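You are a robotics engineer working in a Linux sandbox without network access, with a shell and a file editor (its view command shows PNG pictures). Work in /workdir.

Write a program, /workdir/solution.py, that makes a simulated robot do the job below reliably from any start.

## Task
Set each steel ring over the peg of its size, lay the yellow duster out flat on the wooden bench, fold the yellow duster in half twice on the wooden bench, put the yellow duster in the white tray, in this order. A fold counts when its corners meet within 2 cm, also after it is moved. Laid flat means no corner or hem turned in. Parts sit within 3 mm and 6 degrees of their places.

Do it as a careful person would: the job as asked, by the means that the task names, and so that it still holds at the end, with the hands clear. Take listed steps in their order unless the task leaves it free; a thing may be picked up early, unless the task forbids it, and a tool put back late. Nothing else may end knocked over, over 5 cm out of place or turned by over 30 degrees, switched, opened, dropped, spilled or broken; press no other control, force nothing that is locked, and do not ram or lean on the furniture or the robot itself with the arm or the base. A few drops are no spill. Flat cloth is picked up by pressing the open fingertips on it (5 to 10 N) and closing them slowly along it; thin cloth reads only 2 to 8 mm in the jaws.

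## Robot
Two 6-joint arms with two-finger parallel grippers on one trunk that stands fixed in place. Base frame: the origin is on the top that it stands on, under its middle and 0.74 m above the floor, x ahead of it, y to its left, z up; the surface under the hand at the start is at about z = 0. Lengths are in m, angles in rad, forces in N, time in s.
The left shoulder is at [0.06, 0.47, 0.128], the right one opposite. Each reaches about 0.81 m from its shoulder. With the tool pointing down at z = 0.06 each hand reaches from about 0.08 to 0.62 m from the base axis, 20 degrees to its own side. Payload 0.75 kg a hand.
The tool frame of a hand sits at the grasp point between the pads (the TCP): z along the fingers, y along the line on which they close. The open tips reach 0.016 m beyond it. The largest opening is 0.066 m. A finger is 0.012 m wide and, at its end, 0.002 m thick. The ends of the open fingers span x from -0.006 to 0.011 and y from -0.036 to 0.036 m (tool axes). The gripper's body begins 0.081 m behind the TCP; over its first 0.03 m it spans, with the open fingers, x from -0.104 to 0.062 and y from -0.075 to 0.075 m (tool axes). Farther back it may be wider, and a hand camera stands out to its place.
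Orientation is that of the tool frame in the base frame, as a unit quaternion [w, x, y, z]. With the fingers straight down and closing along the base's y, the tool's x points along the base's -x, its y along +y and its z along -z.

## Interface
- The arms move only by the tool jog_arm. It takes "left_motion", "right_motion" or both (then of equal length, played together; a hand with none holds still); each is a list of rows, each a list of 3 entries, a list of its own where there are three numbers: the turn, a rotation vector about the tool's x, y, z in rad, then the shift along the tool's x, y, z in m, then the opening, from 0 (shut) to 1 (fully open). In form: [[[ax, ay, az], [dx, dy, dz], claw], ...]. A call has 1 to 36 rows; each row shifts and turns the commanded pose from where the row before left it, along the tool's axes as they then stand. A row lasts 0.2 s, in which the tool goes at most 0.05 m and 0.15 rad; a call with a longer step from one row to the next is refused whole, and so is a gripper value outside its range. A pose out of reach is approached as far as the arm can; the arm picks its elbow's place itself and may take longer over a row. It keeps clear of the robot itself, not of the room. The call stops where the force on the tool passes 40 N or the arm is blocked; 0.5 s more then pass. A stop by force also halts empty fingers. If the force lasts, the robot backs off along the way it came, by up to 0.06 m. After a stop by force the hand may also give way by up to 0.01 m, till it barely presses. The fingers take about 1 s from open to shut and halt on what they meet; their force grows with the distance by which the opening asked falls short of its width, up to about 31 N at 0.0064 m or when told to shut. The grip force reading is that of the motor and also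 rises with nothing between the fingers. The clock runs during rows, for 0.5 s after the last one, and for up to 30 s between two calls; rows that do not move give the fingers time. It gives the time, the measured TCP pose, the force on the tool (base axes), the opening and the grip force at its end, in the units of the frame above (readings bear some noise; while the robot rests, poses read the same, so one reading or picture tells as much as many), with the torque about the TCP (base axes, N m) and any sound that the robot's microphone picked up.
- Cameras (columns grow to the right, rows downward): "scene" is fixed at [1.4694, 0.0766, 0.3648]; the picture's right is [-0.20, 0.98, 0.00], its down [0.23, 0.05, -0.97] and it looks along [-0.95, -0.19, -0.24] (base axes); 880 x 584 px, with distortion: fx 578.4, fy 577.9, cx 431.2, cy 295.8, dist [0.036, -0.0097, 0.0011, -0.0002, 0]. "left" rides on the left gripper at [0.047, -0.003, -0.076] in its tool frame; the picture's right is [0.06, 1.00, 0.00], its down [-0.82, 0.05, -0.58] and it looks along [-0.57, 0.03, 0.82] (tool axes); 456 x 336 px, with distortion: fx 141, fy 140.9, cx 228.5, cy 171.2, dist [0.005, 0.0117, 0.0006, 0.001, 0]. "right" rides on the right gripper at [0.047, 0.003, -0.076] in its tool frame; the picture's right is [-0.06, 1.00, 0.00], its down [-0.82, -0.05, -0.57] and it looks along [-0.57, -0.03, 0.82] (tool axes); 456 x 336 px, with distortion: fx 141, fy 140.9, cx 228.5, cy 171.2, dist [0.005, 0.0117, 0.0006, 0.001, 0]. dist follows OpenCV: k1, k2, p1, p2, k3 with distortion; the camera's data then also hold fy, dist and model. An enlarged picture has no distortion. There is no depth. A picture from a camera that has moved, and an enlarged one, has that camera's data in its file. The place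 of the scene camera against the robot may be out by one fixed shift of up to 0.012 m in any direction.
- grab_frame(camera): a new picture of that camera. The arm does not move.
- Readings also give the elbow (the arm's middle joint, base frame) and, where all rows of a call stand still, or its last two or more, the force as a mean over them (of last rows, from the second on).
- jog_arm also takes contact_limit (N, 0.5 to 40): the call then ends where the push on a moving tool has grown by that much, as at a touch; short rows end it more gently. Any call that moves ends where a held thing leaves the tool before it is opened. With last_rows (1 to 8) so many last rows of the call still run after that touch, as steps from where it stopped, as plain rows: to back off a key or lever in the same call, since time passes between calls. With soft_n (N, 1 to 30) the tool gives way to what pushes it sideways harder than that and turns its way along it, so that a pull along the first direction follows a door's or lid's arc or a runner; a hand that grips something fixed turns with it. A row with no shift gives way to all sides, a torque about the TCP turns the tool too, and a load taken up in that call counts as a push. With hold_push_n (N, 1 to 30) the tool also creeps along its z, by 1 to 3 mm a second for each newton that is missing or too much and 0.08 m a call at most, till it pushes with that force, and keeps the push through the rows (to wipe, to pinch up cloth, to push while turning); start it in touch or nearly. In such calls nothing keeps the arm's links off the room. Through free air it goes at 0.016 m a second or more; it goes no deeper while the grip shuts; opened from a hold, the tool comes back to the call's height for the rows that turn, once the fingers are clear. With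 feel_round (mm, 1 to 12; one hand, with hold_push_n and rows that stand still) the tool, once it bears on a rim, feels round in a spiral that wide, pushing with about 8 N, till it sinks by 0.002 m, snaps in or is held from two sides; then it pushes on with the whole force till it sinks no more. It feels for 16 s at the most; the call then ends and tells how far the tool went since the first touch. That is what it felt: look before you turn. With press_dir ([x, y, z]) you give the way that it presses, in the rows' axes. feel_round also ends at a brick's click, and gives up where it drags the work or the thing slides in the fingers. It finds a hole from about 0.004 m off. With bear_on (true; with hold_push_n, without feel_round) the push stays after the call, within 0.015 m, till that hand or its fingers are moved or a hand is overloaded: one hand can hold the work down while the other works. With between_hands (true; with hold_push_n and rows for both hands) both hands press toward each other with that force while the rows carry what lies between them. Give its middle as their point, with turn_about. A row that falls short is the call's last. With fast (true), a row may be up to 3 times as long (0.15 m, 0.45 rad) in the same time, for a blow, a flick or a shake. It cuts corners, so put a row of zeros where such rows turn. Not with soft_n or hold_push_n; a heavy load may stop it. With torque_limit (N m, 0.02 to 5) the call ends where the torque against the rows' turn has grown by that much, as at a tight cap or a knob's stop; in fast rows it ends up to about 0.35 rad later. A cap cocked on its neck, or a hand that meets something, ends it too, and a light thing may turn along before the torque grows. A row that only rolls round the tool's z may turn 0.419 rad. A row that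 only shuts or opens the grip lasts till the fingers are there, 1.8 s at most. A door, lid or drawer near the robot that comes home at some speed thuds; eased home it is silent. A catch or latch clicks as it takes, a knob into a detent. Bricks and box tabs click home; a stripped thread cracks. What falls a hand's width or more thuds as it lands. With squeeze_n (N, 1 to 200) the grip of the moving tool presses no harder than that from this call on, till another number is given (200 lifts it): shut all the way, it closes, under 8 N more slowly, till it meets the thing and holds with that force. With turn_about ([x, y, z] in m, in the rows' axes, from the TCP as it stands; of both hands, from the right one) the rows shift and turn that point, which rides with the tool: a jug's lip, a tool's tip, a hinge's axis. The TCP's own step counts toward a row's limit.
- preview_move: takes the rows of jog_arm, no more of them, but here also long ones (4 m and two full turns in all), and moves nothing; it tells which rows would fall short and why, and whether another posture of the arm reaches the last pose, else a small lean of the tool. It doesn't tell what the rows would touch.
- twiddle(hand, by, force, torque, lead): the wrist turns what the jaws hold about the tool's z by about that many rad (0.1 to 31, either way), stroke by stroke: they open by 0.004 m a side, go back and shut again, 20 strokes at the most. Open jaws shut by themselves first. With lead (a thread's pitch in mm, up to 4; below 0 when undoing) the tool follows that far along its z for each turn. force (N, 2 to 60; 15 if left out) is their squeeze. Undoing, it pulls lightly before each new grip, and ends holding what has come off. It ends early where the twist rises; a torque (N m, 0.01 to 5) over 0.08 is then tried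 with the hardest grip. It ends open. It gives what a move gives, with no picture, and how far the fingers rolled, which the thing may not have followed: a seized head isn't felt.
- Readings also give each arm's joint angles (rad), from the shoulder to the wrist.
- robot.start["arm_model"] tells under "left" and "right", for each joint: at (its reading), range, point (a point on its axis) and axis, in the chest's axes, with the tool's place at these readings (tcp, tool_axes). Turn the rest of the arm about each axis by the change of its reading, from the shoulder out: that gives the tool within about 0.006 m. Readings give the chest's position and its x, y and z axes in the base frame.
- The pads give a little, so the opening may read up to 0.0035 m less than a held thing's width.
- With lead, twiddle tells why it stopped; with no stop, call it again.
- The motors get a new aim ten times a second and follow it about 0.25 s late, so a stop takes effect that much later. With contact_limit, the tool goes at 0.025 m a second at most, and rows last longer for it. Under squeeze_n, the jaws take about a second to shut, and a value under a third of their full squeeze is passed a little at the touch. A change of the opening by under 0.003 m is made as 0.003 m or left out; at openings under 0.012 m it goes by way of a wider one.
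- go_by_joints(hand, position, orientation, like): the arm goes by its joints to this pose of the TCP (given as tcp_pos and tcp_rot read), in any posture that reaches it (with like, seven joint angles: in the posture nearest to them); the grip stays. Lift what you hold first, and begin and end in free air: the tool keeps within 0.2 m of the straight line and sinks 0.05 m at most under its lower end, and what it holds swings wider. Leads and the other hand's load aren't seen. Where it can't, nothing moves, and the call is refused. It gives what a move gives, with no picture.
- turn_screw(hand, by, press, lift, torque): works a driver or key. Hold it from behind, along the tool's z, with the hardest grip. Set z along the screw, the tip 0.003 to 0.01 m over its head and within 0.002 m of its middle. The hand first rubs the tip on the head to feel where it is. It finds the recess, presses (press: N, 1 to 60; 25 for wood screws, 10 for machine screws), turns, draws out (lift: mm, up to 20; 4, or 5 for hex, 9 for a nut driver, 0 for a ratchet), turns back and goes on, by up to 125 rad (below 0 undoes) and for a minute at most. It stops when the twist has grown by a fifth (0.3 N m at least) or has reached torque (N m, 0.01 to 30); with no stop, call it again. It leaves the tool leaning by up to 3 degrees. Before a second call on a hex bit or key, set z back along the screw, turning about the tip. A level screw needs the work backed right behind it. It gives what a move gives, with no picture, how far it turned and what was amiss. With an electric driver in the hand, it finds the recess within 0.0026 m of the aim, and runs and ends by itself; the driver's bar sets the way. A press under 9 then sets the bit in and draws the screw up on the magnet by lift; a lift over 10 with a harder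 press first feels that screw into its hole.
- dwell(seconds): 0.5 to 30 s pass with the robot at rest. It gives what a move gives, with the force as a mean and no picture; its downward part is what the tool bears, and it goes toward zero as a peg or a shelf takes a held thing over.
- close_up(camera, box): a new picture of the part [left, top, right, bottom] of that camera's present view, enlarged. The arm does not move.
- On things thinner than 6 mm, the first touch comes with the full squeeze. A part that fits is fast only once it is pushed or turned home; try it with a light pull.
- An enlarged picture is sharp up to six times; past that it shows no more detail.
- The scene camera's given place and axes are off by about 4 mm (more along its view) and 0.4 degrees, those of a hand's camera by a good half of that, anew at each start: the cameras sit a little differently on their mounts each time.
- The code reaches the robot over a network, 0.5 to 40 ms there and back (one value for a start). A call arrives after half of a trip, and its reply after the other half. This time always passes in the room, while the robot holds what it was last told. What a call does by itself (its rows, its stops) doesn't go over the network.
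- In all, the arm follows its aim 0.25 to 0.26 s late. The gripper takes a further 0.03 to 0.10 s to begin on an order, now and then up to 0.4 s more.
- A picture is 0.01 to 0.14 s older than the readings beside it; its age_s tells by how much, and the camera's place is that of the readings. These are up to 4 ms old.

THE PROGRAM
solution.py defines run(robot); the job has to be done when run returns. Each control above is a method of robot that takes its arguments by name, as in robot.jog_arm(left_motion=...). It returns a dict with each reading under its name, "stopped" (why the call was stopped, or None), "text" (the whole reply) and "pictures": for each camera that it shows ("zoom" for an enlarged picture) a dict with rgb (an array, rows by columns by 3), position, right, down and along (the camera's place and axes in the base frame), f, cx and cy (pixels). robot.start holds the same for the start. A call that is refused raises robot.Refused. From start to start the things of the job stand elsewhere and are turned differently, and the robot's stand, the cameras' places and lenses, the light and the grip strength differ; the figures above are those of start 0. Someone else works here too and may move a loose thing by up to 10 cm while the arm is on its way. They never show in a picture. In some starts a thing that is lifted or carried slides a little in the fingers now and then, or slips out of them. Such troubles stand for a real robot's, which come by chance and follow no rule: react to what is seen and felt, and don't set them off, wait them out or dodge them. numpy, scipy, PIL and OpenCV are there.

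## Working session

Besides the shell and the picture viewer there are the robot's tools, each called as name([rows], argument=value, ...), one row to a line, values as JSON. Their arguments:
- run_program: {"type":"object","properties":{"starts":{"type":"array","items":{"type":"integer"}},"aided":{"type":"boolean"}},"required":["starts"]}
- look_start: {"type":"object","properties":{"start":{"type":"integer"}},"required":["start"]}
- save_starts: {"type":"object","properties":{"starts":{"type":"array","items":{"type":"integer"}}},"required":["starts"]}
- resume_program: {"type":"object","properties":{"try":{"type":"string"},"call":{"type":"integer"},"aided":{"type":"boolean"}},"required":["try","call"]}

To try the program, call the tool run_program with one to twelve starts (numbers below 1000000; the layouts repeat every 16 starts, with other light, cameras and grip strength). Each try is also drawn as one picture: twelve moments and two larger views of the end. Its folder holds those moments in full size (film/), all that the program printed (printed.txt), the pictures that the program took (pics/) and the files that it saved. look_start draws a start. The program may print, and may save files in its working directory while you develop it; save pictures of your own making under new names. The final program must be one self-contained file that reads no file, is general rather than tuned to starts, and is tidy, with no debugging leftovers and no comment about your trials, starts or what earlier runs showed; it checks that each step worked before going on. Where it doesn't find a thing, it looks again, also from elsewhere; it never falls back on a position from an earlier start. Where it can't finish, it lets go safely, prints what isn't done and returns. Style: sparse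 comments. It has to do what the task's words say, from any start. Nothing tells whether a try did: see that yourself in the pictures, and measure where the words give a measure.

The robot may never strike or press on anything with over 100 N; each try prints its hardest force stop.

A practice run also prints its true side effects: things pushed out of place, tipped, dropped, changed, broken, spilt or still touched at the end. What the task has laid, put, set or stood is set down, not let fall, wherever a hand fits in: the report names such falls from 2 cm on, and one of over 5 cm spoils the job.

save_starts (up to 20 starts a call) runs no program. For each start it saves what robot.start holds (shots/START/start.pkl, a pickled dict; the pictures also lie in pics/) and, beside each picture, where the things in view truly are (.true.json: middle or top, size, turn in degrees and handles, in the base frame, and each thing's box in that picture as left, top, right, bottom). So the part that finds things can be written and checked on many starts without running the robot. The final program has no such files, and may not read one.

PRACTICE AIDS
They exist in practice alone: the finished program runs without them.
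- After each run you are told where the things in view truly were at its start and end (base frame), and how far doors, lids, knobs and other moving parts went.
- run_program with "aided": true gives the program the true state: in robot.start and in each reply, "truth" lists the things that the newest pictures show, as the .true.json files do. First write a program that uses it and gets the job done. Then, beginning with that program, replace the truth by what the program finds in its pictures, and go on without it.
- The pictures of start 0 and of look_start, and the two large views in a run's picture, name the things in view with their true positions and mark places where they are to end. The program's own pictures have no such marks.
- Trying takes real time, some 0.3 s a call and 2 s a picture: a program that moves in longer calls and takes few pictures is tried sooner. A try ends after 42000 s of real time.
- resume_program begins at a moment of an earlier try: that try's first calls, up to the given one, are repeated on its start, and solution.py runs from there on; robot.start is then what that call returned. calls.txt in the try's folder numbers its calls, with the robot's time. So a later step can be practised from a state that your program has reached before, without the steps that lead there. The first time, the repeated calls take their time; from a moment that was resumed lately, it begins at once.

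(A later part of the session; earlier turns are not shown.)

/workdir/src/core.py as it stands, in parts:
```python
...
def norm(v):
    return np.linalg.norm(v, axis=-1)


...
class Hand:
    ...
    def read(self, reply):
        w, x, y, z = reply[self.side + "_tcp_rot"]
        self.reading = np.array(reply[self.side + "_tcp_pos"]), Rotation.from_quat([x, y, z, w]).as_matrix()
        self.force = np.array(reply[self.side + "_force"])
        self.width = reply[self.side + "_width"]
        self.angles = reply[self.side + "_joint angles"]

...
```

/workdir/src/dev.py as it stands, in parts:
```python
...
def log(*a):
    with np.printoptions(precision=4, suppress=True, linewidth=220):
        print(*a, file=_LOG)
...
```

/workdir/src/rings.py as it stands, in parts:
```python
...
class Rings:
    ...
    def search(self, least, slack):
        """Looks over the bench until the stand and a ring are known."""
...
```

```bash
cd /workdir && cat > exp/f2.py <<'E'
import sys,re,ast,numpy as np,glob
np.set_printoptions(suppress=True,linewidth=200)
rows=[]
for run in sorted(glob.glob('runs/02[789]_*')+glob.glob('runs/03*')):
    pin=[]; own=None
    try: lines=open(run+'/log.txt').read().split('\n')
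    except: continue
    for i,l in enumerate(lines):
        if l.startswith('MEASURE 0') and 'own' in l: own=ast.literal_eval(re.search(r'own (\[.*?\])',l).group(1)); err=np.array(ast.literal_eval(re.search(r'err (\[\[.*\]\])',l).group(1))); pin=[]; bl=re.search(r'blunt (\[.*?\])',l).group(1)
        if l.startswith('DUSTER sheet'): flat=np.array(ast.literal_eval(re.search(r'own (\[\[.*?\]\])',l).group(1)))
        if l.startswith('PINCH fold1'):
            m=re.search(r'off \[(.*?)\] roll (\S+)/(\S+) tilt \S+ F (\S+) w (\S+)',l); pin.append(([float(x) for x in m.group(1).split()],float(m.group(2)),float(m.group(3)),float(m.group(4)),float(m.group(5))))
        if l.startswith('DUSTER hang fold1') and own and len(pin)>=2:
            c=np.array(ast.literal_eval(re.search(r'own (\[\[.*?\]\])',l).group(1)))[own]; F=flat[own]
            L=c[2]-c[3]; R=c[1]-c[0]; p,q=pin[-2:]
            print(run[5:8],run.split('start')[-1],'NR',own[0],'| L dz %3d'%L[2],'x%5.1f roll%4.0f F%5.1f w%.1f'%(p[0][0],p[1]+p[2],p[3],p[4]),'| R dz %3d'%R[2],'x%5.1f roll%4.0f F%5.1f w%.1f'%(q[0][0],q[1]+q[2],q[3],q[4]),'| dy %3d %3d'%(L[1],R[1]),'diag %3d'%(np.linalg.norm(F[0]-F[2])-np.linalg.norm(F[1]-F[3])),'errx',err[:,0],bl)
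E
python3 exp/f2.py
```

```text
027 112 NR 0 | L dz  -2 x  0.9 roll  -4 F 11.7 w2.2 | R dz   2 x  0.3 roll   1 F  9.6 w2.2 | dy   8   8 diag  12 errx [1 4 2 2] [0, 5, 1, 5]
027 113 NR 0 | L dz  -1 x  2.2 roll -13 F 10.5 w1.9 | R dz  -2 x -1.8 roll  12 F  8.1 w1.9 | dy  10  12 diag  13 errx [-2  1 -1 -7] [2, 3, 3, 6]
027 114 NR 3 | L dz  21 x  1.8 roll  -2 F 11.3 w1.8 | R dz   6 x -1.1 roll   5 F  9.0 w1.8 | dy  -7   2 diag -12 errx [ -5  -9  -6 -10] [0, 1, 5, 2]
027 115 NR 2 | L dz   3 x  0.1 roll -22 F 10.0 w2.3 | R dz   1 x -0.1 roll  11 F  8.6 w2.3 | dy   4  14 diag  14 errx [1 2 1 1] [-1, 5, 2, 2]
027 115 NR 0 | L dz   9 x  0.6 roll -18 F  9.3 w1.9 | R dz   3 x -0.4 roll  20 F  8.7 w2.3 | dy  18  25 diag  23 errx [ 0 -2 -3  2] [0, 6, 3, 1]
027 116 NR 0 | L dz  -4 x  1.6 roll  -4 F  9.7 w1.8 | R dz  13 x -1.1 roll   4 F  8.0 w1.8 | dy   7  11 diag  11 errx [-5 -2 -4 -3] [0, 3, 0, 5]
027 118 NR 0 | L dz  -2 x  1.7 roll  -1 F 10.5 w2.2 | R dz  -5 x  0.1 roll   9 F  8.6 w2.4 | dy  13  16 diag   9 errx [-2  1 -6 -4] [-1, 3, 1, 2]
027 119 NR 1 | L dz   6 x  1.2 roll -20 F  8.9 w1.5 | R dz   3 x -0.0 roll  10 F 10.6 w1.9 | dy  -6   2 diag   2 errx [-1 -9 -3 -2] [-2, 3, 4, 1]
027 119 NR 3 | L dz   3 x  0.6 roll -16 F  9.2 w1.9 | R dz  23 x  0.1 roll  13 F  8.3 w1.5 | dy -21 -20 diag  -8 errx [-2 -8 -3 -6] [6, 3, 4, 2]
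027 120 NR 0 | L dz   1 x  0.5 roll  -8 F 10.4 w2.0 | R dz  13 x -1.0 roll   3 F  9.4 w1.8 | dy  12  21 diag  16 errx [ 3  6  1 -5] [-2, 7, 6, 5]
027 121 NR 3 | L dz  -2 x  1.7 roll -19 F 12.5 w2.0 | R dz   1 x -0.0 roll  15 F  8.1 w1.9 | dy   0  10 diag  -5 errx [-1  0  0 -5] [3, 2, 6, 4]
027 121 NR 2 | L dz  -5 x  1.4 roll -17 F 11.8 w1.9 | R dz   8 x -0.7 roll  15 F  8.8 w1.9 | dy  18  21 diag  14 errx [ 1  5 -1 -1] [-2, 7, 1, 6]
027 123 NR 2 | L dz  -4 x -0.0 roll -10 F  8.6 w2.0 | R dz   8 x -0.8 roll   4 F  8.1 w2.0 | dy   8   6 diag  18 errx [ 3  4  0 -2] [0, 5, 1, 5]
027 123 NR 3 | L dz  -4 x  0.9 roll  -7 F 10.8 w2.2 | R dz   5 x  0.1 roll   6 F  8.8 w2.0 | dy  -6  -8 diag  -9 errx [-1 -1  0 -2] [2, 0, 2, 1]
027 126 NR 0 | L dz  -1 x  2.0 roll -13 F 10.6 w2.1 | R dz   6 x -0.5 roll  14 F  8.3 w1.9 | dy   8  11 diag  14 errx [ 1  4  1 -1] [-1, 6, 2, 4]
028 128 NR 0 | L dz   1 x  2.1 roll   1 F  8.0 w1.7 | R dz  11 x -0.3 roll   3 F  8.5 w2.0 | dy  11  19 diag  27 errx [ 0 11  2  2] [0, 10, 1, 5]
028 129 NR 1 | L dz   4 x  1.1 roll   2 F 11.5 w2.3 | R dz   0 x -1.5 roll   3 F 10.4 w2.1 | dy -14  -9 diag -19 errx [-7 -5  0 -3] [5, -1, 4, 1]
028 131 NR 2 | L dz  -1 x -0.8 roll  -1 F  9.7 w2.3 | R dz   6 x  0.5 roll   3 F 10.1 w1.9 | dy   5  11 diag  11 errx [ 2  4 -1 -1] [-1, 2, 2, 6]
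028 132 NR 3 | L dz   3 x  0.3 roll  -4 F 11.1 w2.0 | R dz  -2 x -1.1 roll   4 F 10.0 w2.0 | dy -14  -4 diag -16 errx [-7 -7 -1 -4] [3, 1, 10, 5]
028 133 NR 3 | L dz   4 x  0.8 roll  -5 F 12.1 w2.1 | R dz   0 x  0.1 roll   2 F  8.4 w2.2 | dy  -3   0 diag  -1 errx [-1  1  5 -4] [3, 1, 3, 0]
028 134 NR 2 | L dz   3 x  0.7 roll  -2 F 11.2 w1.9 | R dz   2 x -0.2 roll   3 F  9.1 w2.2 | dy   3  17 diag  14 errx [-4 -1 -2 -3] [0, 4, 3, 2]
028 135 NR 1 | L dz   4 x  1.2 roll  -4 F  9.2 w1.7 | R dz   0 x -0.9 roll   6 F  8.3 w1.7 | dy  -6  -4 diag -10 errx [-9 -9 -2 -6] [5, 0, 5, -1]
028 137 NR 0 | L dz   1 x  0.9 roll   1 F 14.0 w1.9 | R dz   5 x  0.6 roll  -8 F  9.7 w1.9 | dy  10  13 diag  12 errx [2 1 1 1] [0, 5, 1, 4]
028 138 NR 0 | L dz   0 x -0.0 roll  -9 F 10.9 w1.8 | R dz   5 x -1.0 roll   5 F  8.3 w1.8 | dy   8   9 diag  10 errx [-4  0 -3 -3] [0, 2, 1, 4]
028 140 NR 3 | L dz   5 x  1.1 roll  -1 F 11.4 w2.0 | R dz   3 x -0.4 roll  -4 F  9.5 w2.0 | dy  -8  -1 diag  -3 errx [4 4 5 2] [1, 2, 3, -1]
028 141 NR 0 | L dz  -5 x  0.8 roll   5 F 11.3 w2.1 | R dz   2 x -1.3 roll   1 F  9.9 w2.1 | dy  18   7 diag  18 errx [4 3 2 2] [0, 2, 1, 7]
029 144 NR 2 | L dz  -7 x -0.5 roll  -3 F  9.2 w2.1 | R dz   2 x -1.8 roll   4 F 10.0 w2.1 | dy  12  10 diag  13 errx [ 2  1  3 -7] [1, 4, 0, 8]
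029 144 NR 0 | L dz  -2 x  0.3 roll  -4 F 10.8 w2.1 | R dz   2 x  0.7 roll   2 F  9.2 w2.1 | dy  12   8 diag  15 errx [1 0 2 5] [-2, 4, 1, 5]
029 145 NR 0 | L dz  -2 x  2.1 roll  -1 F  8.4 w2.0 | R dz   1 x -1.7 roll   4 F  9.8 w2.0 | dy  12  11 diag  14 errx [-2  0 -4 -6] [0, 3, 2, 6]
029 145 NR 3 | L dz  15 x  0.6 roll   1 F 10.5 w2.0 | R dz  15 x -1.7 roll  10 F  8.2 w2.0 | dy -13 -11 diag -14 errx [-5 -4  2 -7] [3, 0, 7, 2]
029 146 NR 3 | L dz   2 x  0.7 roll  -3 F  8.6 w2.0 | R dz  -2 x -0.8 roll   3 F  8.5 w2.0 | dy  -5 -10 diag -10 errx [-5 -4 -7 -6] [4, 0, 2, 2]
029 146 NR 1 | L dz   6 x  0.3 roll  -6 F  8.2 w2.2 | R dz  18 x -0.3 roll   6 F  9.5 w2.2 | dy -14 -11 diag  -6 errx [-7 -4 -7 -7] [4, 1, 2, 0]
029 147 NR 2 | L dz   4 x -0.5 roll  -4 F 11.6 w1.9 | R dz   0 x  1.7 roll   6 F  8.6 w2.3 | dy   5  10 diag   3 errx [-2  1  4  2] [1, 4, 2, 2]
029 152 NR 0 | L dz   2 x  0.5 roll  -3 F 10.0 w1.9 | R dz   1 x -0.5 roll   7 F  8.7 w1.9 | dy   7  13 diag  10 errx [-1  4  3 -2] [1, 4, 5, 4]
029 152 NR 3 | L dz  -1 x  0.7 roll  -7 F 11.5 w2.1 | R dz -19 x -0.2 roll   4 F 11.1 w2.1 | dy -14   2 diag  -2 errx [-1 -3 -1 -3] [4, 1, 2, 0]
029 153 NR 3 | L dz  10 x  2.1 roll  -3 F 12.5 w1.9 | R dz   3 x  0.4 roll  -1 F 10.0 w1.9 | dy -22   0 diag  -9 errx [ 0  3  2 -2] [3, 6, 10, 1]
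029 154 NR 1 | L dz   4 x  1.4 roll  -7 F 11.7 w1.7 | R dz  -6 x  0.4 roll   3 F  8.3 w1.7 | dy  -9  -9 diag -21 errx [-11  -3   0  -2] [8, 0, 6, 0]
029 154 NR 3 | L dz   2 x  0.3 roll  -9 F 12.9 w1.7 | R dz   0 x -0.7 roll   6 F  9.7 w1.7 | dy  -7  -5 diag -18 errx [-6 -5  1 -2] [4, 0, 6, 0]
029 155 NR 0 | L dz   0 x -0.2 roll  -9 F 11.2 w2.3 | R dz   2 x -0.8 roll  -2 F  9.1 w2.1 | dy  12   8 diag  16 errx [ 4  4 -3  2] [0, 2, 1, 3]
029 155 NR 3 | L dz   1 x  0.2 roll  -5 F 11.4 w1.9 | R dz  -1 x -1.9 roll   2 F  8.0 w2.1 | dy  -8  -4 diag  -5 errx [-1  1  0  0] [2, 1, 5, 3]
029 156 NR 3 | L dz   1 x  0.9 roll  -2 F  9.5 w2.2 | R dz   5 x -0.1 roll   5 F  8.6 w2.2 | dy  -7   1 diag   4 errx [6 7 6 5] [1, 2, 4, 0]
029 156 NR 1 | L dz -16 x  0.5 roll  -3 F 10.7 w2.1 | R dz   0 x -0.0 roll   8 F  8.0 w1.9 | dy -14  -4 diag  -2 errx [3 3 5 4] [2, 0, 0, -1]
029 157 NR 0 | L dz  14 x  1.7 roll  -1 F  9.4 w1.8 | R dz   1 x -1.5 roll  -1 F 10.2 w2.3 | dy  17  13 diag   8 errx [-1  0  0 -3] [0, 3, 3, 4]
029 157 NR 3 | L dz  -5 x  2.5 roll  -2 F 11.2 w1.8 | R dz   4 x -1.2 roll   4 F  8.5 w2.3 | dy -18  -8 diag  -7 errx [-4 -5  0 -2] [5, 2, 4, 0]
029 158 NR 0 | L dz   0 x  1.8 roll   0 F 12.4 w2.3 | R dz  -1 x -0.3 roll   4 F  9.8 w1.9 | dy  11   8 diag  11 errx [8 6 1 0] [0, 3, 3, 4]
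029 158 NR 1 | L dz   5 x  0.9 roll   0 F 10.0 w2.3 | R dz   9 x  0.6 roll   3 F  9.1 w2.3 | dy -11  -6 diag  -7 errx [ 3  2  2 -4] [1, -1, 4, 1]
029 159 NR 3 | L dz   2 x  1.3 roll  -6 F 10.7 w2.2 | R dz  -1 x -0.3 roll   8 F  8.5 w2.2 | dy -11  -1 diag  -8 errx [-7 -4 -6 -4] [1, 3, 6, 0]
030 160 NR 2 | L dz  -6 x  2.4 roll  -2 F 11.0 w1.8 | R dz  -2 x -0.6 roll   4 F  9.0 w1.8 | dy  10   4 diag  13 errx [ 3  2  4 -5] [-1, 0, 2, 10]
030 162 NR 3 | L dz   0 x -0.2 roll  -5 F 10.4 w2.3 | R dz   2 x -2.6 roll  -2 F  9.2 w2.3 | dy  -7  -8 diag  -8 errx [-4 -4 -3 -7] [2, 1, 3, 1]
030 163 NR 2 | L dz  20 x  1.4 roll  -3 F  8.5 w2.0 | R dz   6 x -0.5 roll   6 F  8.1 w1.7 | dy  18  18 diag  15 errx [11  6 -1  3] [-1, 6, -2, 2]
030 169 NR 3 | L dz  -2 x  0.5 roll   0 F 12.9 w1.9 | R dz   0 x  0.2 roll   5 F  8.4 w1.9 | dy -13  -6 diag -10 errx [0 0 0 0] [3, 3, 5, -1]
030 170 NR 0 | L dz   2 x  0.9 roll  -6 F  8.1 w2.0 | R dz  -3 x -0.9 roll   4 F  8.6 w2.0 | dy   9   8 diag   9 errx [-1  1  1 -3] [-1, 2, 6, 5]
030 170 NR 3 | L dz   7 x -0.3 roll  -8 F 12.2 w1.7 | R dz   4 x -2.1 roll   3 F  9.6 w2.0 | dy -11   1 diag  -9 errx [-4  1  3 -2] [3, 6, 10, 0]
030 171 NR 2 | L dz  20 x  0.0 roll  -7 F 11.0 w2.1 | R dz   7 x  0.4 roll   5 F  8.1 w2.0 | dy  16  16 diag   8 errx [3 3 3 2] [-2, 3, 3, 3]
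030 172 NR 1 | L dz  -5 x  2.4 roll   2 F 11.3 w2.1 | R dz   5 x -0.7 roll   2 F 10.2 w1.9 | dy  -7  -4 diag   0 errx [4 6 4 2] [4, 5, 2, 0]
030 173 NR 1 | L dz  -1 x  0.8 roll  -1 F 11.4 w2.0 | R dz   3 x -0.7 roll   5 F  8.6 w2.0 | dy -12  -8 diag -12 errx [-3 -1  3  0] [4, 0, 4, 0]
030 174 NR 1 | L dz  -3 x  1.1 roll  -3 F 11.2 w1.8 | R dz   1 x -0.3 roll   6 F  9.9 w1.8 | dy -10  -6 diag  -9 errx [ 1  0  2 -1] [2, 1, 2, -1]
030 175 NR 0 | L dz  20 x  1.0 roll  -1 F  9.3 w2.0 | R dz -15 x -0.2 roll   9 F  8.6 w2.0 | dy  22  25 diag   2 errx [-9 -3 -5 -7] [0, 5, 3, 5]
```

```bash
cd /workdir && python3 - <<'E'
import glob,re
n=0; first=0
for run in sorted(glob.glob('runs/02[6789]_*')+glob.glob('runs/030*')):
    L=open(run+'/log.txt').read().split('\n'); cur=None; held=None
    for i,l in enumerate(L+['SEATED']):
        if cur and (l.startswith(('HELD','PLACED','TROUBLE','SEATED','GRASP'))):
            n+=1
            if not l.startswith('PLACED'): print(run[5:],held,'|',cur[0],'sunk',[round(-s[2],1) for s in cur[1]],'xy',[round(v,1) for v in cur[1][-1][:2]],'->',re.sub(r'was.*relerr','relerr',l)[:70])
            cur=None
        if l.startswith('HELD'): held=' '.join(l.split()[1:4])
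        if l.startswith('OVER'): cur=[l[5:],[]]
        if l.startswith('   sunk') and cur: cur[1].append([float(x) for x in re.search(r'\[(.*)\]',l).group(1).split()])
        if l.startswith('SEATED'): break
print(n)
E
```

```text
026_start100 8 score 0.81 | 8 [ 0.7  0.  17. ] 0 sunk [0.8, 7.3, 7.5, 7.6, 7.8] xy [0.5, 0.6] -> HELD 8 score 0.82 relerr [-1.4 -1.1 -1.5] ringz -1.5 tilt 7
026_start101 8 score 0.85 | 8 [ 0.7  2.  15. ] 1 sunk [3.9, 4.8, 6.3, 6.5] xy [0.7, 0.4] -> HELD 8 score 0.85 relerr [-0.3 -0.1 -0.2] ringz -0.2 tilt 6
026_start102 24 score 0.83 | 24 [-2.1  4.  11. ] 2 sunk [4.6] xy [-2.4, 2.4] -> HELD 24 score 0.8 relerr [-0.7 -0.7 -0.2] ringz -0.2 tilt 3
026_start102 8 score 0.84 | 8 [-0.3  2.  13. ] 0 sunk [2.9, 5.9, 6.2] xy [1.0, 1.0] -> HELD 8 score 0.86 relerr [-1.1 -1.1 -0.5] ringz -0.5 tilt 7
026_start104 8 score 0.79 | 8 [ 1.7 -2.   9. ] 0 sunk [5.5, 5.5] xy [0.2, -0.4] -> HELD 8 score 0.8 relerr [-2.3  1.2  0.3] ringz 0.3 tilt 1
026_start105 20 score 0.88 | 20 [ 2.3  1.  11. ] 0 sunk [5.8, 10.7, 11.0] xy [1.0, 0.1] -> HELD 20 score 0.88 relerr [-0.9  0.4  0.3] ringz 0.3 tilt 3
026_start105 12 score 0.86 | 12 [ 5.2  1.  14. ] 1 sunk [3.2, 3.8, 3.8, 4.0] xy [2.6, 1.5] -> HELD 12 score 0.87 relerr [-1.4  0.2 -0.1] ringz -0.1 tilt 6
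026_start105 8 score 0.86 | 8 [ 1.7  0.  11. ] 1 sunk [5.2, 6.5, 11.9, 12.8, 13.0] xy [2.4, 1.3] -> HELD 8 score 0.83 relerr [-1.1 -0.4 -0.2] ringz -0.2 tilt 2
026_start109 30 score 0.76 | 30 [-1.  3.  9.] 0 sunk [4.7] xy [-0.8, 2.9] -> HELD 30 score 0.76 relerr [-0.1 -0.9 -0.6] ringz -0.6 tilt 2
026_start96 8 score 0.9 | 8 [ 1.7  1.  10. ] 0 sunk [6.7, 6.8] xy [0.5, 0.9] -> HELD 8 score 0.9 relerr [-0.7  0.3 -0.6] ringz -0.6 tilt 8
026_start96 30 score 0.83 | 30 [ 2.  2. 12.] 0 sunk [7.2, 12.6, 12.9] xy [3.1, 1.8] -> HELD 30 score 0.81 relerr [-0.9 -0.  -0.8] ringz -0.8 tilt 12
026_start98 24 score 0.8 | 24 [ 2.9  2.  11. ] 0 sunk [5.9, 10.0, 10.8] xy [2.3, 0.4] -> HELD 24 score 0.85 relerr [-1.1  0.7 -0.5] ringz -0.5 tilt 16
027_start112 8 score 0.83 | 8 [ 2.7  1.  15. ] 0 sunk [4.0, 5.2, 5.5] xy [1.4, 1.7] -> HELD 8 score 0.86 relerr [-2.2 -0.5 -0.4] ringz -0.4 tilt 1
027_start112 8 score 0.86 | 8 [ 1.7 -1.  11. ] 1 sunk [6.8, 7.1] xy [0.3, 0.4] -> HELD 8 score 0.84 relerr [-1.1 -0.3 -0.5] ringz -0.5 tilt 1
027_start112 8 score 0.84 | 8 [ 2.7  0.  11. ] 0 sunk [4.2, 4.4] xy [0.8, 1.3] -> GRASP right 24 [ 0.3734 -0.121   0.017 ] tilt 0 swing 0 tool 0 err [ 3
027_start113 30 score 0.83 | 30 [ 2.  0. 11.] 0 sunk [5.8, 12.4, 13.2] xy [1.0, 1.0] -> HELD 30 score 0.78 relerr [-1.3  0.7  0.1] ringz 0.1 tilt 11
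027_start113 8 score 0.85 | 8 [ 2.7 -1.  17. ] 1 sunk [2.6, 5.2, 5.6, 5.6, 5.7] xy [0.6, 1.8] -> HELD 8 score 0.84 relerr [-1.8 -0.4  0.2] ringz 0.2 tilt 9
027_start114 8 score 0.82 | 8 [-0.3 -2.  19. ] 0 sunk [-5.9, 1.6, 5.8, 6.0, 6.1] xy [0.3, 0.7] -> HELD 8 score 0.84 relerr [-0.9 -0.3  0.9] ringz 0.9 tilt 7
027_start114 8 score 0.84 | 8 [-1.3  0.  12. ] 0 sunk [5.0, 4.8, 5.4, 5.4, 5.6] xy [1.7, 0.9] -> HELD 8 score 0.82 relerr [-1.3 -0.4  0.3] ringz 0.3 tilt 7
027_start114 8 score 0.82 | 8 [ 3.7  1.  20. ] 1 sunk [-5.5, -0.3, 3.4, 3.5, 3.6] xy [3.8, 1.7] -> GRASP right 8 [ 0.2607 -0.0415  0.007 ] tilt 0 swing 0 tool 14 err [-5
027_start114 12 score 0.71 | 12 [ 2.2  1.  16. ] 1 sunk [3.4, 5.8, 6.3, 6.3] xy [0.5, 0.3] -> HELD 12 score 0.72 relerr [-1.   0.5  0.3] ringz 0.3 tilt 9
027_start114 20 score 0.83 | 20 [ 2.3 -1.  11. ] 0 sunk [6.2, 6.7] xy [0.4, -0.0] -> HELD 20 score 0.82 relerr [-2.1  0.6 -0.1] ringz -0.1 tilt 3
027_start115 20 score 0.83 | 20 [ 2.3  1.  11. ] 0 sunk [5.6, 12.2, 12.7] xy [0.7, -0.3] -> HELD 20 score 0.84 relerr [-0.6  0.4 -0.5] ringz -0.5 tilt 12
027_start115 30 score 0.82 | 30 [ 1.  2. 12.] 0 sunk [6.4, 11.9, 12.2] xy [1.3, 0.0] -> HELD 30 score 0.84 relerr [-0.4 -1.1 -0.9] ringz -0.9 tilt 13
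027_start117 8 score 0.79 | 8 [ 2.7 -1.  11. ] 7 sunk [5.5, 6.3] xy [1.0, -1.8] -> HELD 8 score 0.84 relerr [-2.   1.2  0.9] ringz 0.9 tilt 4
027_start117 8 score 0.84 | 8 [ 1.7 -2.  11. ] 1 sunk [6.0, 6.1, 6.5] xy [1.7, 0.6] -> HELD 8 score 0.77 relerr [-1.3  1.9  0.7] ringz 0.7 tilt 6
027_start117 8 score 0.77 | 8 [ 2.7 -1.  10. ] 0 sunk [3.8, 3.7, 4.5] xy [2.1, 1.2] -> GRASP right 16 [ 0.4926 -0.2201  0.0171] tilt 0 swing 0 tool 0 err [0.
027_start117 20 score 0.79 | 20 [2.3 0.  9. ] 0 sunk [5.2, 6.3] xy [1.1, 0.3] -> HELD 20 score 0.79 relerr [-2.  -0.7 -0. ] ringz -0.0 tilt 11
027_start117 8 score 0.83 | 8 [ 2.7 -1.  14. ] 0 sunk [3.2, 5.2, 5.4] xy [-0.2, 0.2] -> HELD 8 score 0.85 relerr [-2.1  1.4  1.2] ringz 1.2 tilt 4
027_start117 16 score 0.72 | 16 [ 3.7 -1.  14. ] 1 sunk [4.1, 6.2] xy [0.3, -0.3] -> HELD 16 score 0.75 relerr [-2.3  0.3  0.7] ringz 0.7 tilt 6
027_start118 24 score 0.82 | 24 [ 0.9  2.  11. ] 3 sunk [6.6, 7.6] xy [0.3, 0.3] -> HELD 24 score 0.84 relerr [-1.2  0.  -1. ] ringz -1.0 tilt 3
027_start118 8 score 0.83 | 8 [ 2.7  0.  17. ] 1 sunk [1.6, 7.2, 7.4] xy [0.7, -0.3] -> HELD 8 score 0.84 relerr [-0.6 -0.5 -1. ] ringz -1.0 tilt 7
027_start120 16 score 0.79 | 16 [1.7 1.  9. ] 1 sunk [6.1, 6.8] xy [0.3, 0.2] -> HELD 16 score 0.8 relerr [-1.1  0.  -0.4] ringz -0.4 tilt 2
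027_start120 8 score 0.78 | 8 [ 1.7 -1.  10. ] 0 sunk [5.5, 6.2] xy [1.0, -0.0] -> HELD 8 score 0.65 relerr [-2.1  0.5 -0.1] ringz -0.1 tilt 5
027_start121 16 score 0.8 | 16 [ 2.7  0.  15. ] 1 sunk [0.8, 7.7, 7.8, 8.0] xy [0.3, 0.2] -> HELD 16 score 0.85 relerr [-0.8  0.6  0.1] ringz 0.1 tilt 2
027_start121 12 score 0.79 | 12 [ 2.2  0.  13. ] 1 sunk [1.9, 4.8, 9.6, 10.6, 10.8] xy [1.6, 0.6] -> HELD 12 score 0.51 relerr [-1.5  1.3 -0.4] ringz -0.4 tilt 16
027_start121 12 score 0.84 | 12 [ 3.2 -1.   8. ] 1 sunk [5.7, 5.8, 6.0] xy [0.9, 0.0] -> HELD 12 score 0.88 relerr [-1.6  0.1  0.1] ringz 0.1 tilt 2
027_start121 8 score 0.83 | 8 [ 0.7  0.  18. ] 0 sunk [-5.6, 0.5, 3.8, 3.7] xy [2.5, 2.5] -> HELD 8 score 0.8 relerr [-1.3  0.9 -0.1] ringz -0.1 tilt 4
027_start123 8 score 0.6 | 8 [ 1.7  1.  10. ] 1 sunk [5.6, 5.8] xy [1.2, 1.3] -> HELD 8 score 0.73 relerr [-1.2  0.5  0.7] ringz 0.7 tilt 3
027_start126 24 score 0.8 | 24 [ 0.9  3.  11. ] 2 sunk [6.1, 7.6, 11.3] xy [2.6, 0.8] -> HELD 24 score 0.77 relerr [-1.4  0.5 -0.4] ringz -0.4 tilt 18
027_start126 12 score 0.86 | 12 [ 4.2  1.  14. ] 0 sunk [5.3, 5.7] xy [-0.2, 1.0] -> HELD 12 score 0.85 relerr [-0.7  0.5 -1.6] ringz -1.6 tilt 1
028_start128 12 score 0.72 | 12 [-0.8  0.  13. ] 3 sunk [3.2, 6.3, 6.4, 7.4, 11.7] xy [1.7, 0.7] -> HELD 12 score 0.89 relerr [-1.3 -0.6 -0.2] ringz -0.2 tilt 5
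028_start128 12 score 0.89 | 12 [ 1.2  0.  10. ] 0 sunk [6.0, 6.5] xy [2.6, 0.3] -> HELD 12 score 0.86 relerr [-1.4  0.   0.2] ringz 0.2 tilt 3
028_start129 30 score 0.84 | 30 [ 1.  1. 10.] 0 sunk [6.1, 9.4] xy [1.9, 1.0] -> HELD 30 score 0.35 relerr [-9.3  6.   1.2] ringz 1.2 tilt 13
028_start129 30 score 0.35 | 30 [ 8. -7.  9.] 8 sunk [2.6, 3.2] xy [4.3, 3.4] -> HELD 30 score 0.52 relerr [-0.8  0.5  0.8] ringz 0.8 tilt 10
028_start130 24 score 0.78 | 24 [ 0.9  1.  11. ] 0 sunk [5.8, 11.0, 11.2] xy [1.9, 0.1] -> HELD 24 score 0.83 relerr [-0.8  0.4 -0. ] ringz -0.0 tilt 19
028_start130 8 score 0.84 | 8 [ 0.7  0.  14. ] 1 sunk [4.0, 4.6, 6.8] xy [1.4, 0.3] -> HELD 8 score 0.86 relerr [-0.9  0.6 -0.6] ringz -0.6 tilt 1
028_start130 12 score 0.67 | 12 [ 2.2  0.  20. ] 1 sunk [0.5, 5.6, 7.1, 7.2] xy [-0.0, 0.4] -> HELD 12 score 0.72 relerr [-1.   0.9  0.1] ringz 0.1 tilt 10
028_start131 8 score 0.84 | 8 [ 1.7 -1.  16. ] 1 sunk [4.7, 6.5, 7.1] xy [1.1, 0.3] -> HELD 8 score 0.86 relerr [-1.1  0.6 -1. ] ringz -1.0 tilt 3
028_start132 12 score 0.85 | 12 [ 1.2  0.  11. ] 0 sunk [7.9, 8.3] xy [0.4, 0.3] -> HELD 12 score 0.85 relerr [-0.7 -0.4 -1.1] ringz -1.1 tilt 2
028_start133 8 score 0.85 | 8 [ 1.7  0.  15. ] 0 sunk [0.2, 5.6, 5.7, 5.8, 5.9] xy [0.5, 0.4] -> HELD 8 score 0.85 relerr [-2.1  0.3 -0.3] ringz -0.3 tilt 6
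028_start134 12 score 0.73 | 12 [ 2.2  0.  16. ] 0 sunk [3.8, 5.8, 6.9] xy [2.1, 0.1] -> HELD 12 score 0.83 relerr [-1.2 -0.1 -1.1] ringz -1.1 tilt 4
028_start137 12 score 0.84 | 12 [ 1.2  1.  11. ] 0 sunk [5.7, 7.4, 7.4] xy [1.6, 1.2] -> TROUBLE the 12 mm ring slipped out
028_start140 8 score 0.81 | 8 [ 0.7 -3.  16. ] 0 sunk [-1.4, 5.3, 5.3, 5.5] xy [6.6, -0.0] -> HELD 8 score 0.82 relerr [-1.1  0.9 -0.6] ringz -0.6 tilt 6
028_start140 20 score 0.81 | 20 [ 1.3  0.  10. ] 0 sunk [6.7, 8.0] xy [1.7, 1.0] -> HELD 20 score 0.83 relerr [-0.8  0.  -0.4] ringz -0.4 tilt 7
028_start140 20 score 0.83 | 20 [-2.7  3.  11. ] 1 sunk [4.9] xy [-1.8, 3.2] -> HELD 20 score 0.81 relerr [-1.3  0.5 -0.4] ringz -0.4 tilt 2
028_start140 20 score 0.81 | 20 [ 4.3 -1.  12. ] 1 sunk [4.5, 5.0] xy [3.2, 2.0] -> GRASP right 20 [ 0.2598 -0.0421  0.007 ] tilt 0 swing 0 tool 0 err [0.
028_start141 24 score 0.78 | 24 [ 1.9  1.  10. ] 1 sunk [6.1, 12.1, 12.7] xy [0.5, -0.0] -> HELD 24 score 0.82 relerr [-1.3 -0.5 -0.3] ringz -0.3 tilt 9
028_start141 20 score 0.84 | 20 [ 2.3  0.  11. ] 1 sunk [6.1, 7.3] xy [1.1, 0.3] -> HELD 20 score 0.85 relerr [-1.8 -0.1 -0.7] ringz -0.7 tilt 6
029_start144 8 score 0.85 | 8 [ 2.7  2.  19. ] 0 sunk [4.2, 5.8, 5.8, 5.9] xy [0.7, 1.1] -> HELD 8 score 0.86 relerr [-0.2 -0.8 -0.4] ringz -0.4 tilt 7
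029_start144 20 score 0.78 | 20 [ 1.3  0.  13. ] 1 sunk [7.0, 8.1, 12.9, 13.1] xy [2.0, 0.8] -> HELD 20 score 0.82 relerr [-0.9 -1.  -0.8] ringz -0.8 tilt 15
029_start145 12 score 0.73 | 12 [ 2.2  0.  21. ] 180 sunk [-3.9, 4.2, 6.5, 8.0, 13.0] xy [0.1, 0.0] -> HELD 12 score 0.88 relerr [-1.  -0.8 -0.2] ringz -0.2 tilt 178
029_start146 16 score 0.83 | 16 [ 0.7  1.  12. ] 0 sunk [4.8] xy [0.5, 3.4] -> HELD 16 score 0.76 relerr [-1.8  1.  -0.9] ringz -0.9 tilt 6
029_start147 8 score 0.81 | 8 [ 1.7  1.  15. ] 1 sunk [4.1, 6.5, 6.6, 7.7] xy [1.1, 1.0] -> HELD 8 score 0.83 relerr [-1.  -1.2 -0.4] ringz -0.4 tilt 1
029_start152 16 score 0.82 | 16 [ 1.7  0.  11. ] 0 sunk [6.3, 7.0] xy [0.1, -0.1] -> HELD 16 score 0.81 relerr [-2.3  0.3 -0.7] ringz -0.7 tilt 4
029_start152 8 score 0.8 | 8 [ 1.7 -1.  11. ] 0 sunk [6.8, 7.3, 8.3] xy [2.0, 0.6] -> TROUBLE the 8 mm peg is not where it was
029_start152 8 score 0.88 | 8 [ 3.7  3.  13. ] 1 sunk [-0.6, -0.6] xy [3.8, 1.5] -> HELD 8 score 0.89 relerr [-4.4 -3.2 -2. ] ringz -2.0 tilt 6
029_start152 12 score 0.78 | 12 [ 1.2  4.  12. ] 1 sunk [3.4, 8.6, 8.9, 9.1] xy [1.7, 0.6] -> HELD 12 score 0.84 relerr [-2.1 -3.3 -1.1] ringz -1.1 tilt 5
029_start152 12 score 0.84 | 12 [ 1.2  3.  10. ] 1 sunk [2.1, 2.0] xy [1.7, 0.1] -> HELD 12 score 0.85 relerr [-2.2 -2.8 -0.7] ringz -0.7 tilt 4
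029_start152 12 score 0.85 | 12 [ 3.2  4.  14. ] 1 sunk [0.1, 0.0] xy [2.3, 1.5] -> GRASP right 12 [ 0.2602 -0.0413  0.007 ] tilt 0 swing 0 tool 11 err [0
029_start152 12 score 0.8 | 12 [ 2.2  5.  17. ] 0 sunk [0.2, 0.2, 0.2] xy [2.2, 2.0] -> HELD 12 score 0.8 relerr [-2.3 -3.3 -0.9] ringz -0.9 tilt 7
029_start152 12 score 0.8 | 12 [ 0.2  3.  12. ] 1 sunk [1.2, 1.5] xy [0.2, 0.3] -> HELD 12 score 0.81 relerr [-2.5 -3.4 -1.3] ringz -1.3 tilt 8
029_start152 12 score 0.81 | 12 [ 5.2  4.  12. ] 0 sunk [-0.3] xy [1.5, 0.2] -> GRASP right 12 [ 0.2593 -0.04    0.007 ] tilt 0 swing 0 tool 11 err [0
029_start152 12 score 0.81 | 12 [ 1.2  4.  11. ] 1 sunk [1.2] xy [-0.2, 0.7] -> HELD 12 score 0.81 relerr [-2.3 -3.3 -0.7] ringz -0.7 tilt 8
029_start152 12 score 0.81 | 12 [ 3.2  3.  18. ] 1 sunk [1.3, 1.5] xy [0.7, 0.0] -> HELD 12 score 0.82 relerr [-2.2 -3.  -0.6] ringz -0.6 tilt 8
029_start152 12 score 0.82 | 12 [ 4.2  5.  12. ] 0 sunk [0.1, 0.3] xy [3.3, 1.5] -> GRASP right 12 [ 0.2599 -0.0402  0.007 ] tilt 0 swing 0 tool 11 err [-
029_start152 12 score 0.78 | 12 [ 2.2  3.  15. ] 0 sunk [1.6, 1.7] xy [0.1, 0.4] -> HELD 12 score 0.77 relerr [-2.5 -3.3 -1.7] ringz -1.7 tilt 8
029_start153 12 score 0.85 | 12 [ 1.2  1.  13. ] 0 sunk [5.4, 6.4, 7.5, 11.8, 11.9] xy [2.2, 1.1] -> HELD 12 score 0.69 relerr [ 0.7  2.9 -3.1] ringz -3.1 tilt 14
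029_start153 8 score 0.84 | 8 [ 3.7 -3.  18. ] 0 sunk [1.0, 4.6, 9.5, 10.8, 11.1] xy [1.4, 0.7] -> HELD 8 score 0.41 relerr [ 2.9  0.2 -0.5] ringz -0.5 tilt 10
029_start153 8 score 0.41 | 8 [-5.3 -1.  14. ] 5 sunk [3.8, 4.6, 4.6] xy [2.5, 2.3] -> GRASP right 8 [ 0.2536 -0.0448  0.007 ] tilt 0 swing 0 tool 25 err [-1
029_start153 8 score 0.84 | 8 [-0.3 -2.   7. ] 0 sunk [4.2, 6.3, 6.6, 6.7] xy [-0.4, 0.2] -> HELD 8 score 0.82 relerr [-0.6  1.9 -0.2] ringz -0.2 tilt 5
029_start153 8 score 0.82 | 8 [-0.3 -3.  16. ] 0 sunk [1.1, 5.9, 6.1] xy [1.6, 0.4] -> HELD 8 score 0.79 relerr [-2.   2.8 -0.5] ringz -0.5 tilt 5
029_start153 8 score 0.79 | 8 [ 3.7 -4.   7. ] 0 sunk [4.3] xy [3.3, -1.9] -> GRASP right 8 [ 0.2608 -0.0428  0.007 ] tilt 0 swing 0 tool 25 err [-1
029_start153 8 score 0.8 | 8 [ 0.7 -2.  11. ] 0 sunk [5.9, 6.1] xy [0.4, 1.0] -> HELD 8 score 0.82 relerr [-1.   2.4 -0.2] ringz -0.2 tilt 4
029_start156 16 score 0.84 | 16 [ 2.7  0.  10. ] 0 sunk [6.3, 6.5] xy [-0.6, -0.0] -> HELD 16 score 0.86 relerr [-1.8  0.7  0.2] ringz 0.2 tilt 7
029_start156 12 score 0.76 | 12 [ 2.2  0.  19. ] 0 sunk [-1.0, 5.6, 6.1] xy [0.2, 0.0] -> HELD 12 score 0.79 relerr [-1.2  0.5 -0.3] ringz -0.3 tilt 5
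029_start158 8 score 0.83 | 8 [ 1.7  0.  18. ] 1 sunk [2.2, 6.4, 6.5] xy [0.6, 0.8] -> HELD 8 score 0.84 relerr [-1.4 -0.7 -1.2] ringz -1.2 tilt 7
029_start158 12 score 0.83 | 12 [12.2  4.  12. ] 1 sunk [5.1, 5.5, 6.2] xy [3.6, 1.8] -> TROUBLE the 12 mm peg is not where it was
030_start161 8 score 0.83 | 8 [ 2.7 -1.  21. ] 2 sunk [-5.2, 1.1, 4.4, 4.5, 4.6] xy [1.8, 0.7] -> HELD 8 score 0.84 relerr [-1.2  0.3 -0.4] ringz -0.4 tilt 8
030_start162 8 score 0.81 | 8 [-0.3  1.  10. ] 1 sunk [5.7, 5.8] xy [0.8, 0.7] -> HELD 8 score 0.82 relerr [-1.  -0.2  0.4] ringz 0.4 tilt 9
030_start162 16 score 0.75 | 16 [ 2.7  0.  17. ] 1 sunk [1.8, 4.4, 6.4] xy [0.4, 0.2] -> HELD 16 score 0.76 relerr [-1.4  0.9  0. ] ringz 0.0 tilt 6
030_start163 16 score 0.84 | 16 [ 4.7  2.  11. ] 0 sunk [5.6] xy [0.2, 0.5] -> HELD 16 score 0.74 relerr [-1.2 -0.5 -1.3] ringz -1.3 tilt 8
030_start168 8 score 0.81 | 8 [ 1.7  1.  11. ] 0 sunk [5.2, 5.9, 7.0] xy [2.8, 1.1] -> HELD 8 score 0.36 relerr [-1.6  1.8  2.7] ringz 2.7 tilt 13
030_start168 8 score 0.36 | 8 [ 0.7 -3.   9. ] 9 sunk [6.0, 11.2, 11.6, 11.9, 12.3] xy [2.3, 1.4] -> TROUBLE the 8 mm peg is not where it was
030_start168 8 score 0.82 | 8 [ 2.7 -1.  12. ] 1 sunk [0.6] xy [1.3, 0.4] -> HELD 8 score 0.85 relerr [-3.1  0.5 -1.1] ringz -1.1 tilt 5
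030_start168 8 score 0.85 | 8 [ 1.7  0.  16. ] 1 sunk [-0.7, -0.4] xy [1.9, 1.3] -> HELD 8 score 0.83 relerr [-3.1 -0.3 -0.6] ringz -0.6 tilt 5
030_start168 8 score 0.83 | 8 [ 3.7  1.  17. ] 0 sunk [-2.1, -0.9, -1.0] xy [3.9, 1.5] -> GRASP right 8 [ 0.262  -0.041   0.0071] tilt 0 swing 0 tool 21 err [3.
030_start168 8 score 0.84 | 8 [ 4.7  1.  15. ] 2 sunk [-1.5, -1.5] xy [2.9, 1.2] -> HELD 8 score 0.81 relerr [-4.3 -1.1 -1.2] ringz -1.2 tilt 2
030_start168 8 score 0.81 | 8 [ 1.7  0.  11. ] 4 sunk [0.0, 0.5, 0.7] xy [4.4, 1.9] -> HELD 8 score 0.74 relerr [-2.6  0.4 -1.4] ringz -1.4 tilt 3
030_start168 8 score 0.74 | 8 [ 2.7 -1.  12. ] 1 sunk [0.6, 0.8] xy [3.2, 1.4] -> GRASP right 8 [ 0.2611 -0.0425  0.0071] tilt 0 swing 0 tool 21 err [2.
030_start168 8 score 0.86 | 8 [ 2.7  1.  14. ] 0 sunk [-0.8, -1.0] xy [3.5, 1.8] -> HELD 8 score 0.87 relerr [-2.8 -0.7 -1. ] ringz -1.0 tilt 5
030_start168 12 score 0.84 | 12 [ 2.2  0.  12. ] 1 sunk [1.5, 3.1] xy [1.4, 0.3] -> HELD 12 score 0.73 relerr [-2.   0.5 -0.8] ringz -0.8 tilt 10
030_start169 8 score 0.84 | 8 [ 2.7  0.  18. ] 1 sunk [-1.7, 4.9, 6.2, 9.1, 11.4] xy [0.8, 0.8] -> HELD 8 score 0.46 relerr [ 2.6 -0.1 -1.3] ringz -1.3 tilt 9
030_start169 8 score 0.46 | 8 [-4.3  1.  13. ] 3 sunk [4.8, 5.0, 5.2, 5.2] xy [4.1, 3.3] -> GRASP right 8 [ 0.2568 -0.0437  0.007 ] tilt 0 swing 0 tool 25 err [ 0
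030_start169 8 score 0.84 | 8 [0.7 0.  9. ] 1 sunk [6.2, 6.3] xy [-0.2, 0.1] -> HELD 8 score 0.84 relerr [-1.8  0.5  0. ] ringz 0.0 tilt 5
030_start169 8 score 0.84 | 8 [ 1.7  0.  18. ] 1 sunk [0.8, 6.1, 6.2, 6.3] xy [0.9, 0.6] -> HELD 8 score 0.84 relerr [-1.5  0.1 -0. ] ringz -0.0 tilt 4
030_start169 8 score 0.84 | 8 [ 1.7  1.  10. ] 0 sunk [4.7, 4.8] xy [0.1, 0.8] -> GRASP right 8 [ 0.2591 -0.0395  0.007 ] tilt 0 swing 0 tool 25 err [ 1
030_start169 8 score 0.85 | 8 [0.7 0.  9. ] 0 sunk [5.1, 5.5, 5.9] xy [0.7, 1.0] -> HELD 8 score 0.82 relerr [-1.3  0.4  0.6] ringz 0.6 tilt 1
030_start174 12 score 0.91 | 12 [ 1.2  1.  11. ] 0 sunk [6.5, 7.0] xy [-0.2, 0.5] -> HELD 12 score 0.89 relerr [-0.6  0.4 -0.8] ringz -0.8 tilt 2
030_start175 30 score 0.81 | 30 [ 2.  1. 11.] 0 sunk [6.8, 11.8, 12.0] xy [2.8, 1.2] -> HELD 30 score 0.45 relerr [-2.3 -2.9  2.8] ringz 2.8 tilt 15
030_start175 30 score 0.45 | 30 [ 0.  8. 11.] 2 sunk [-7.3] xy [13.3, 2.8] -> GRASP right 30 [ 0.255  -0.0302  0.007 ] tilt 0 swing 0 tool 0 err [-8
472
```

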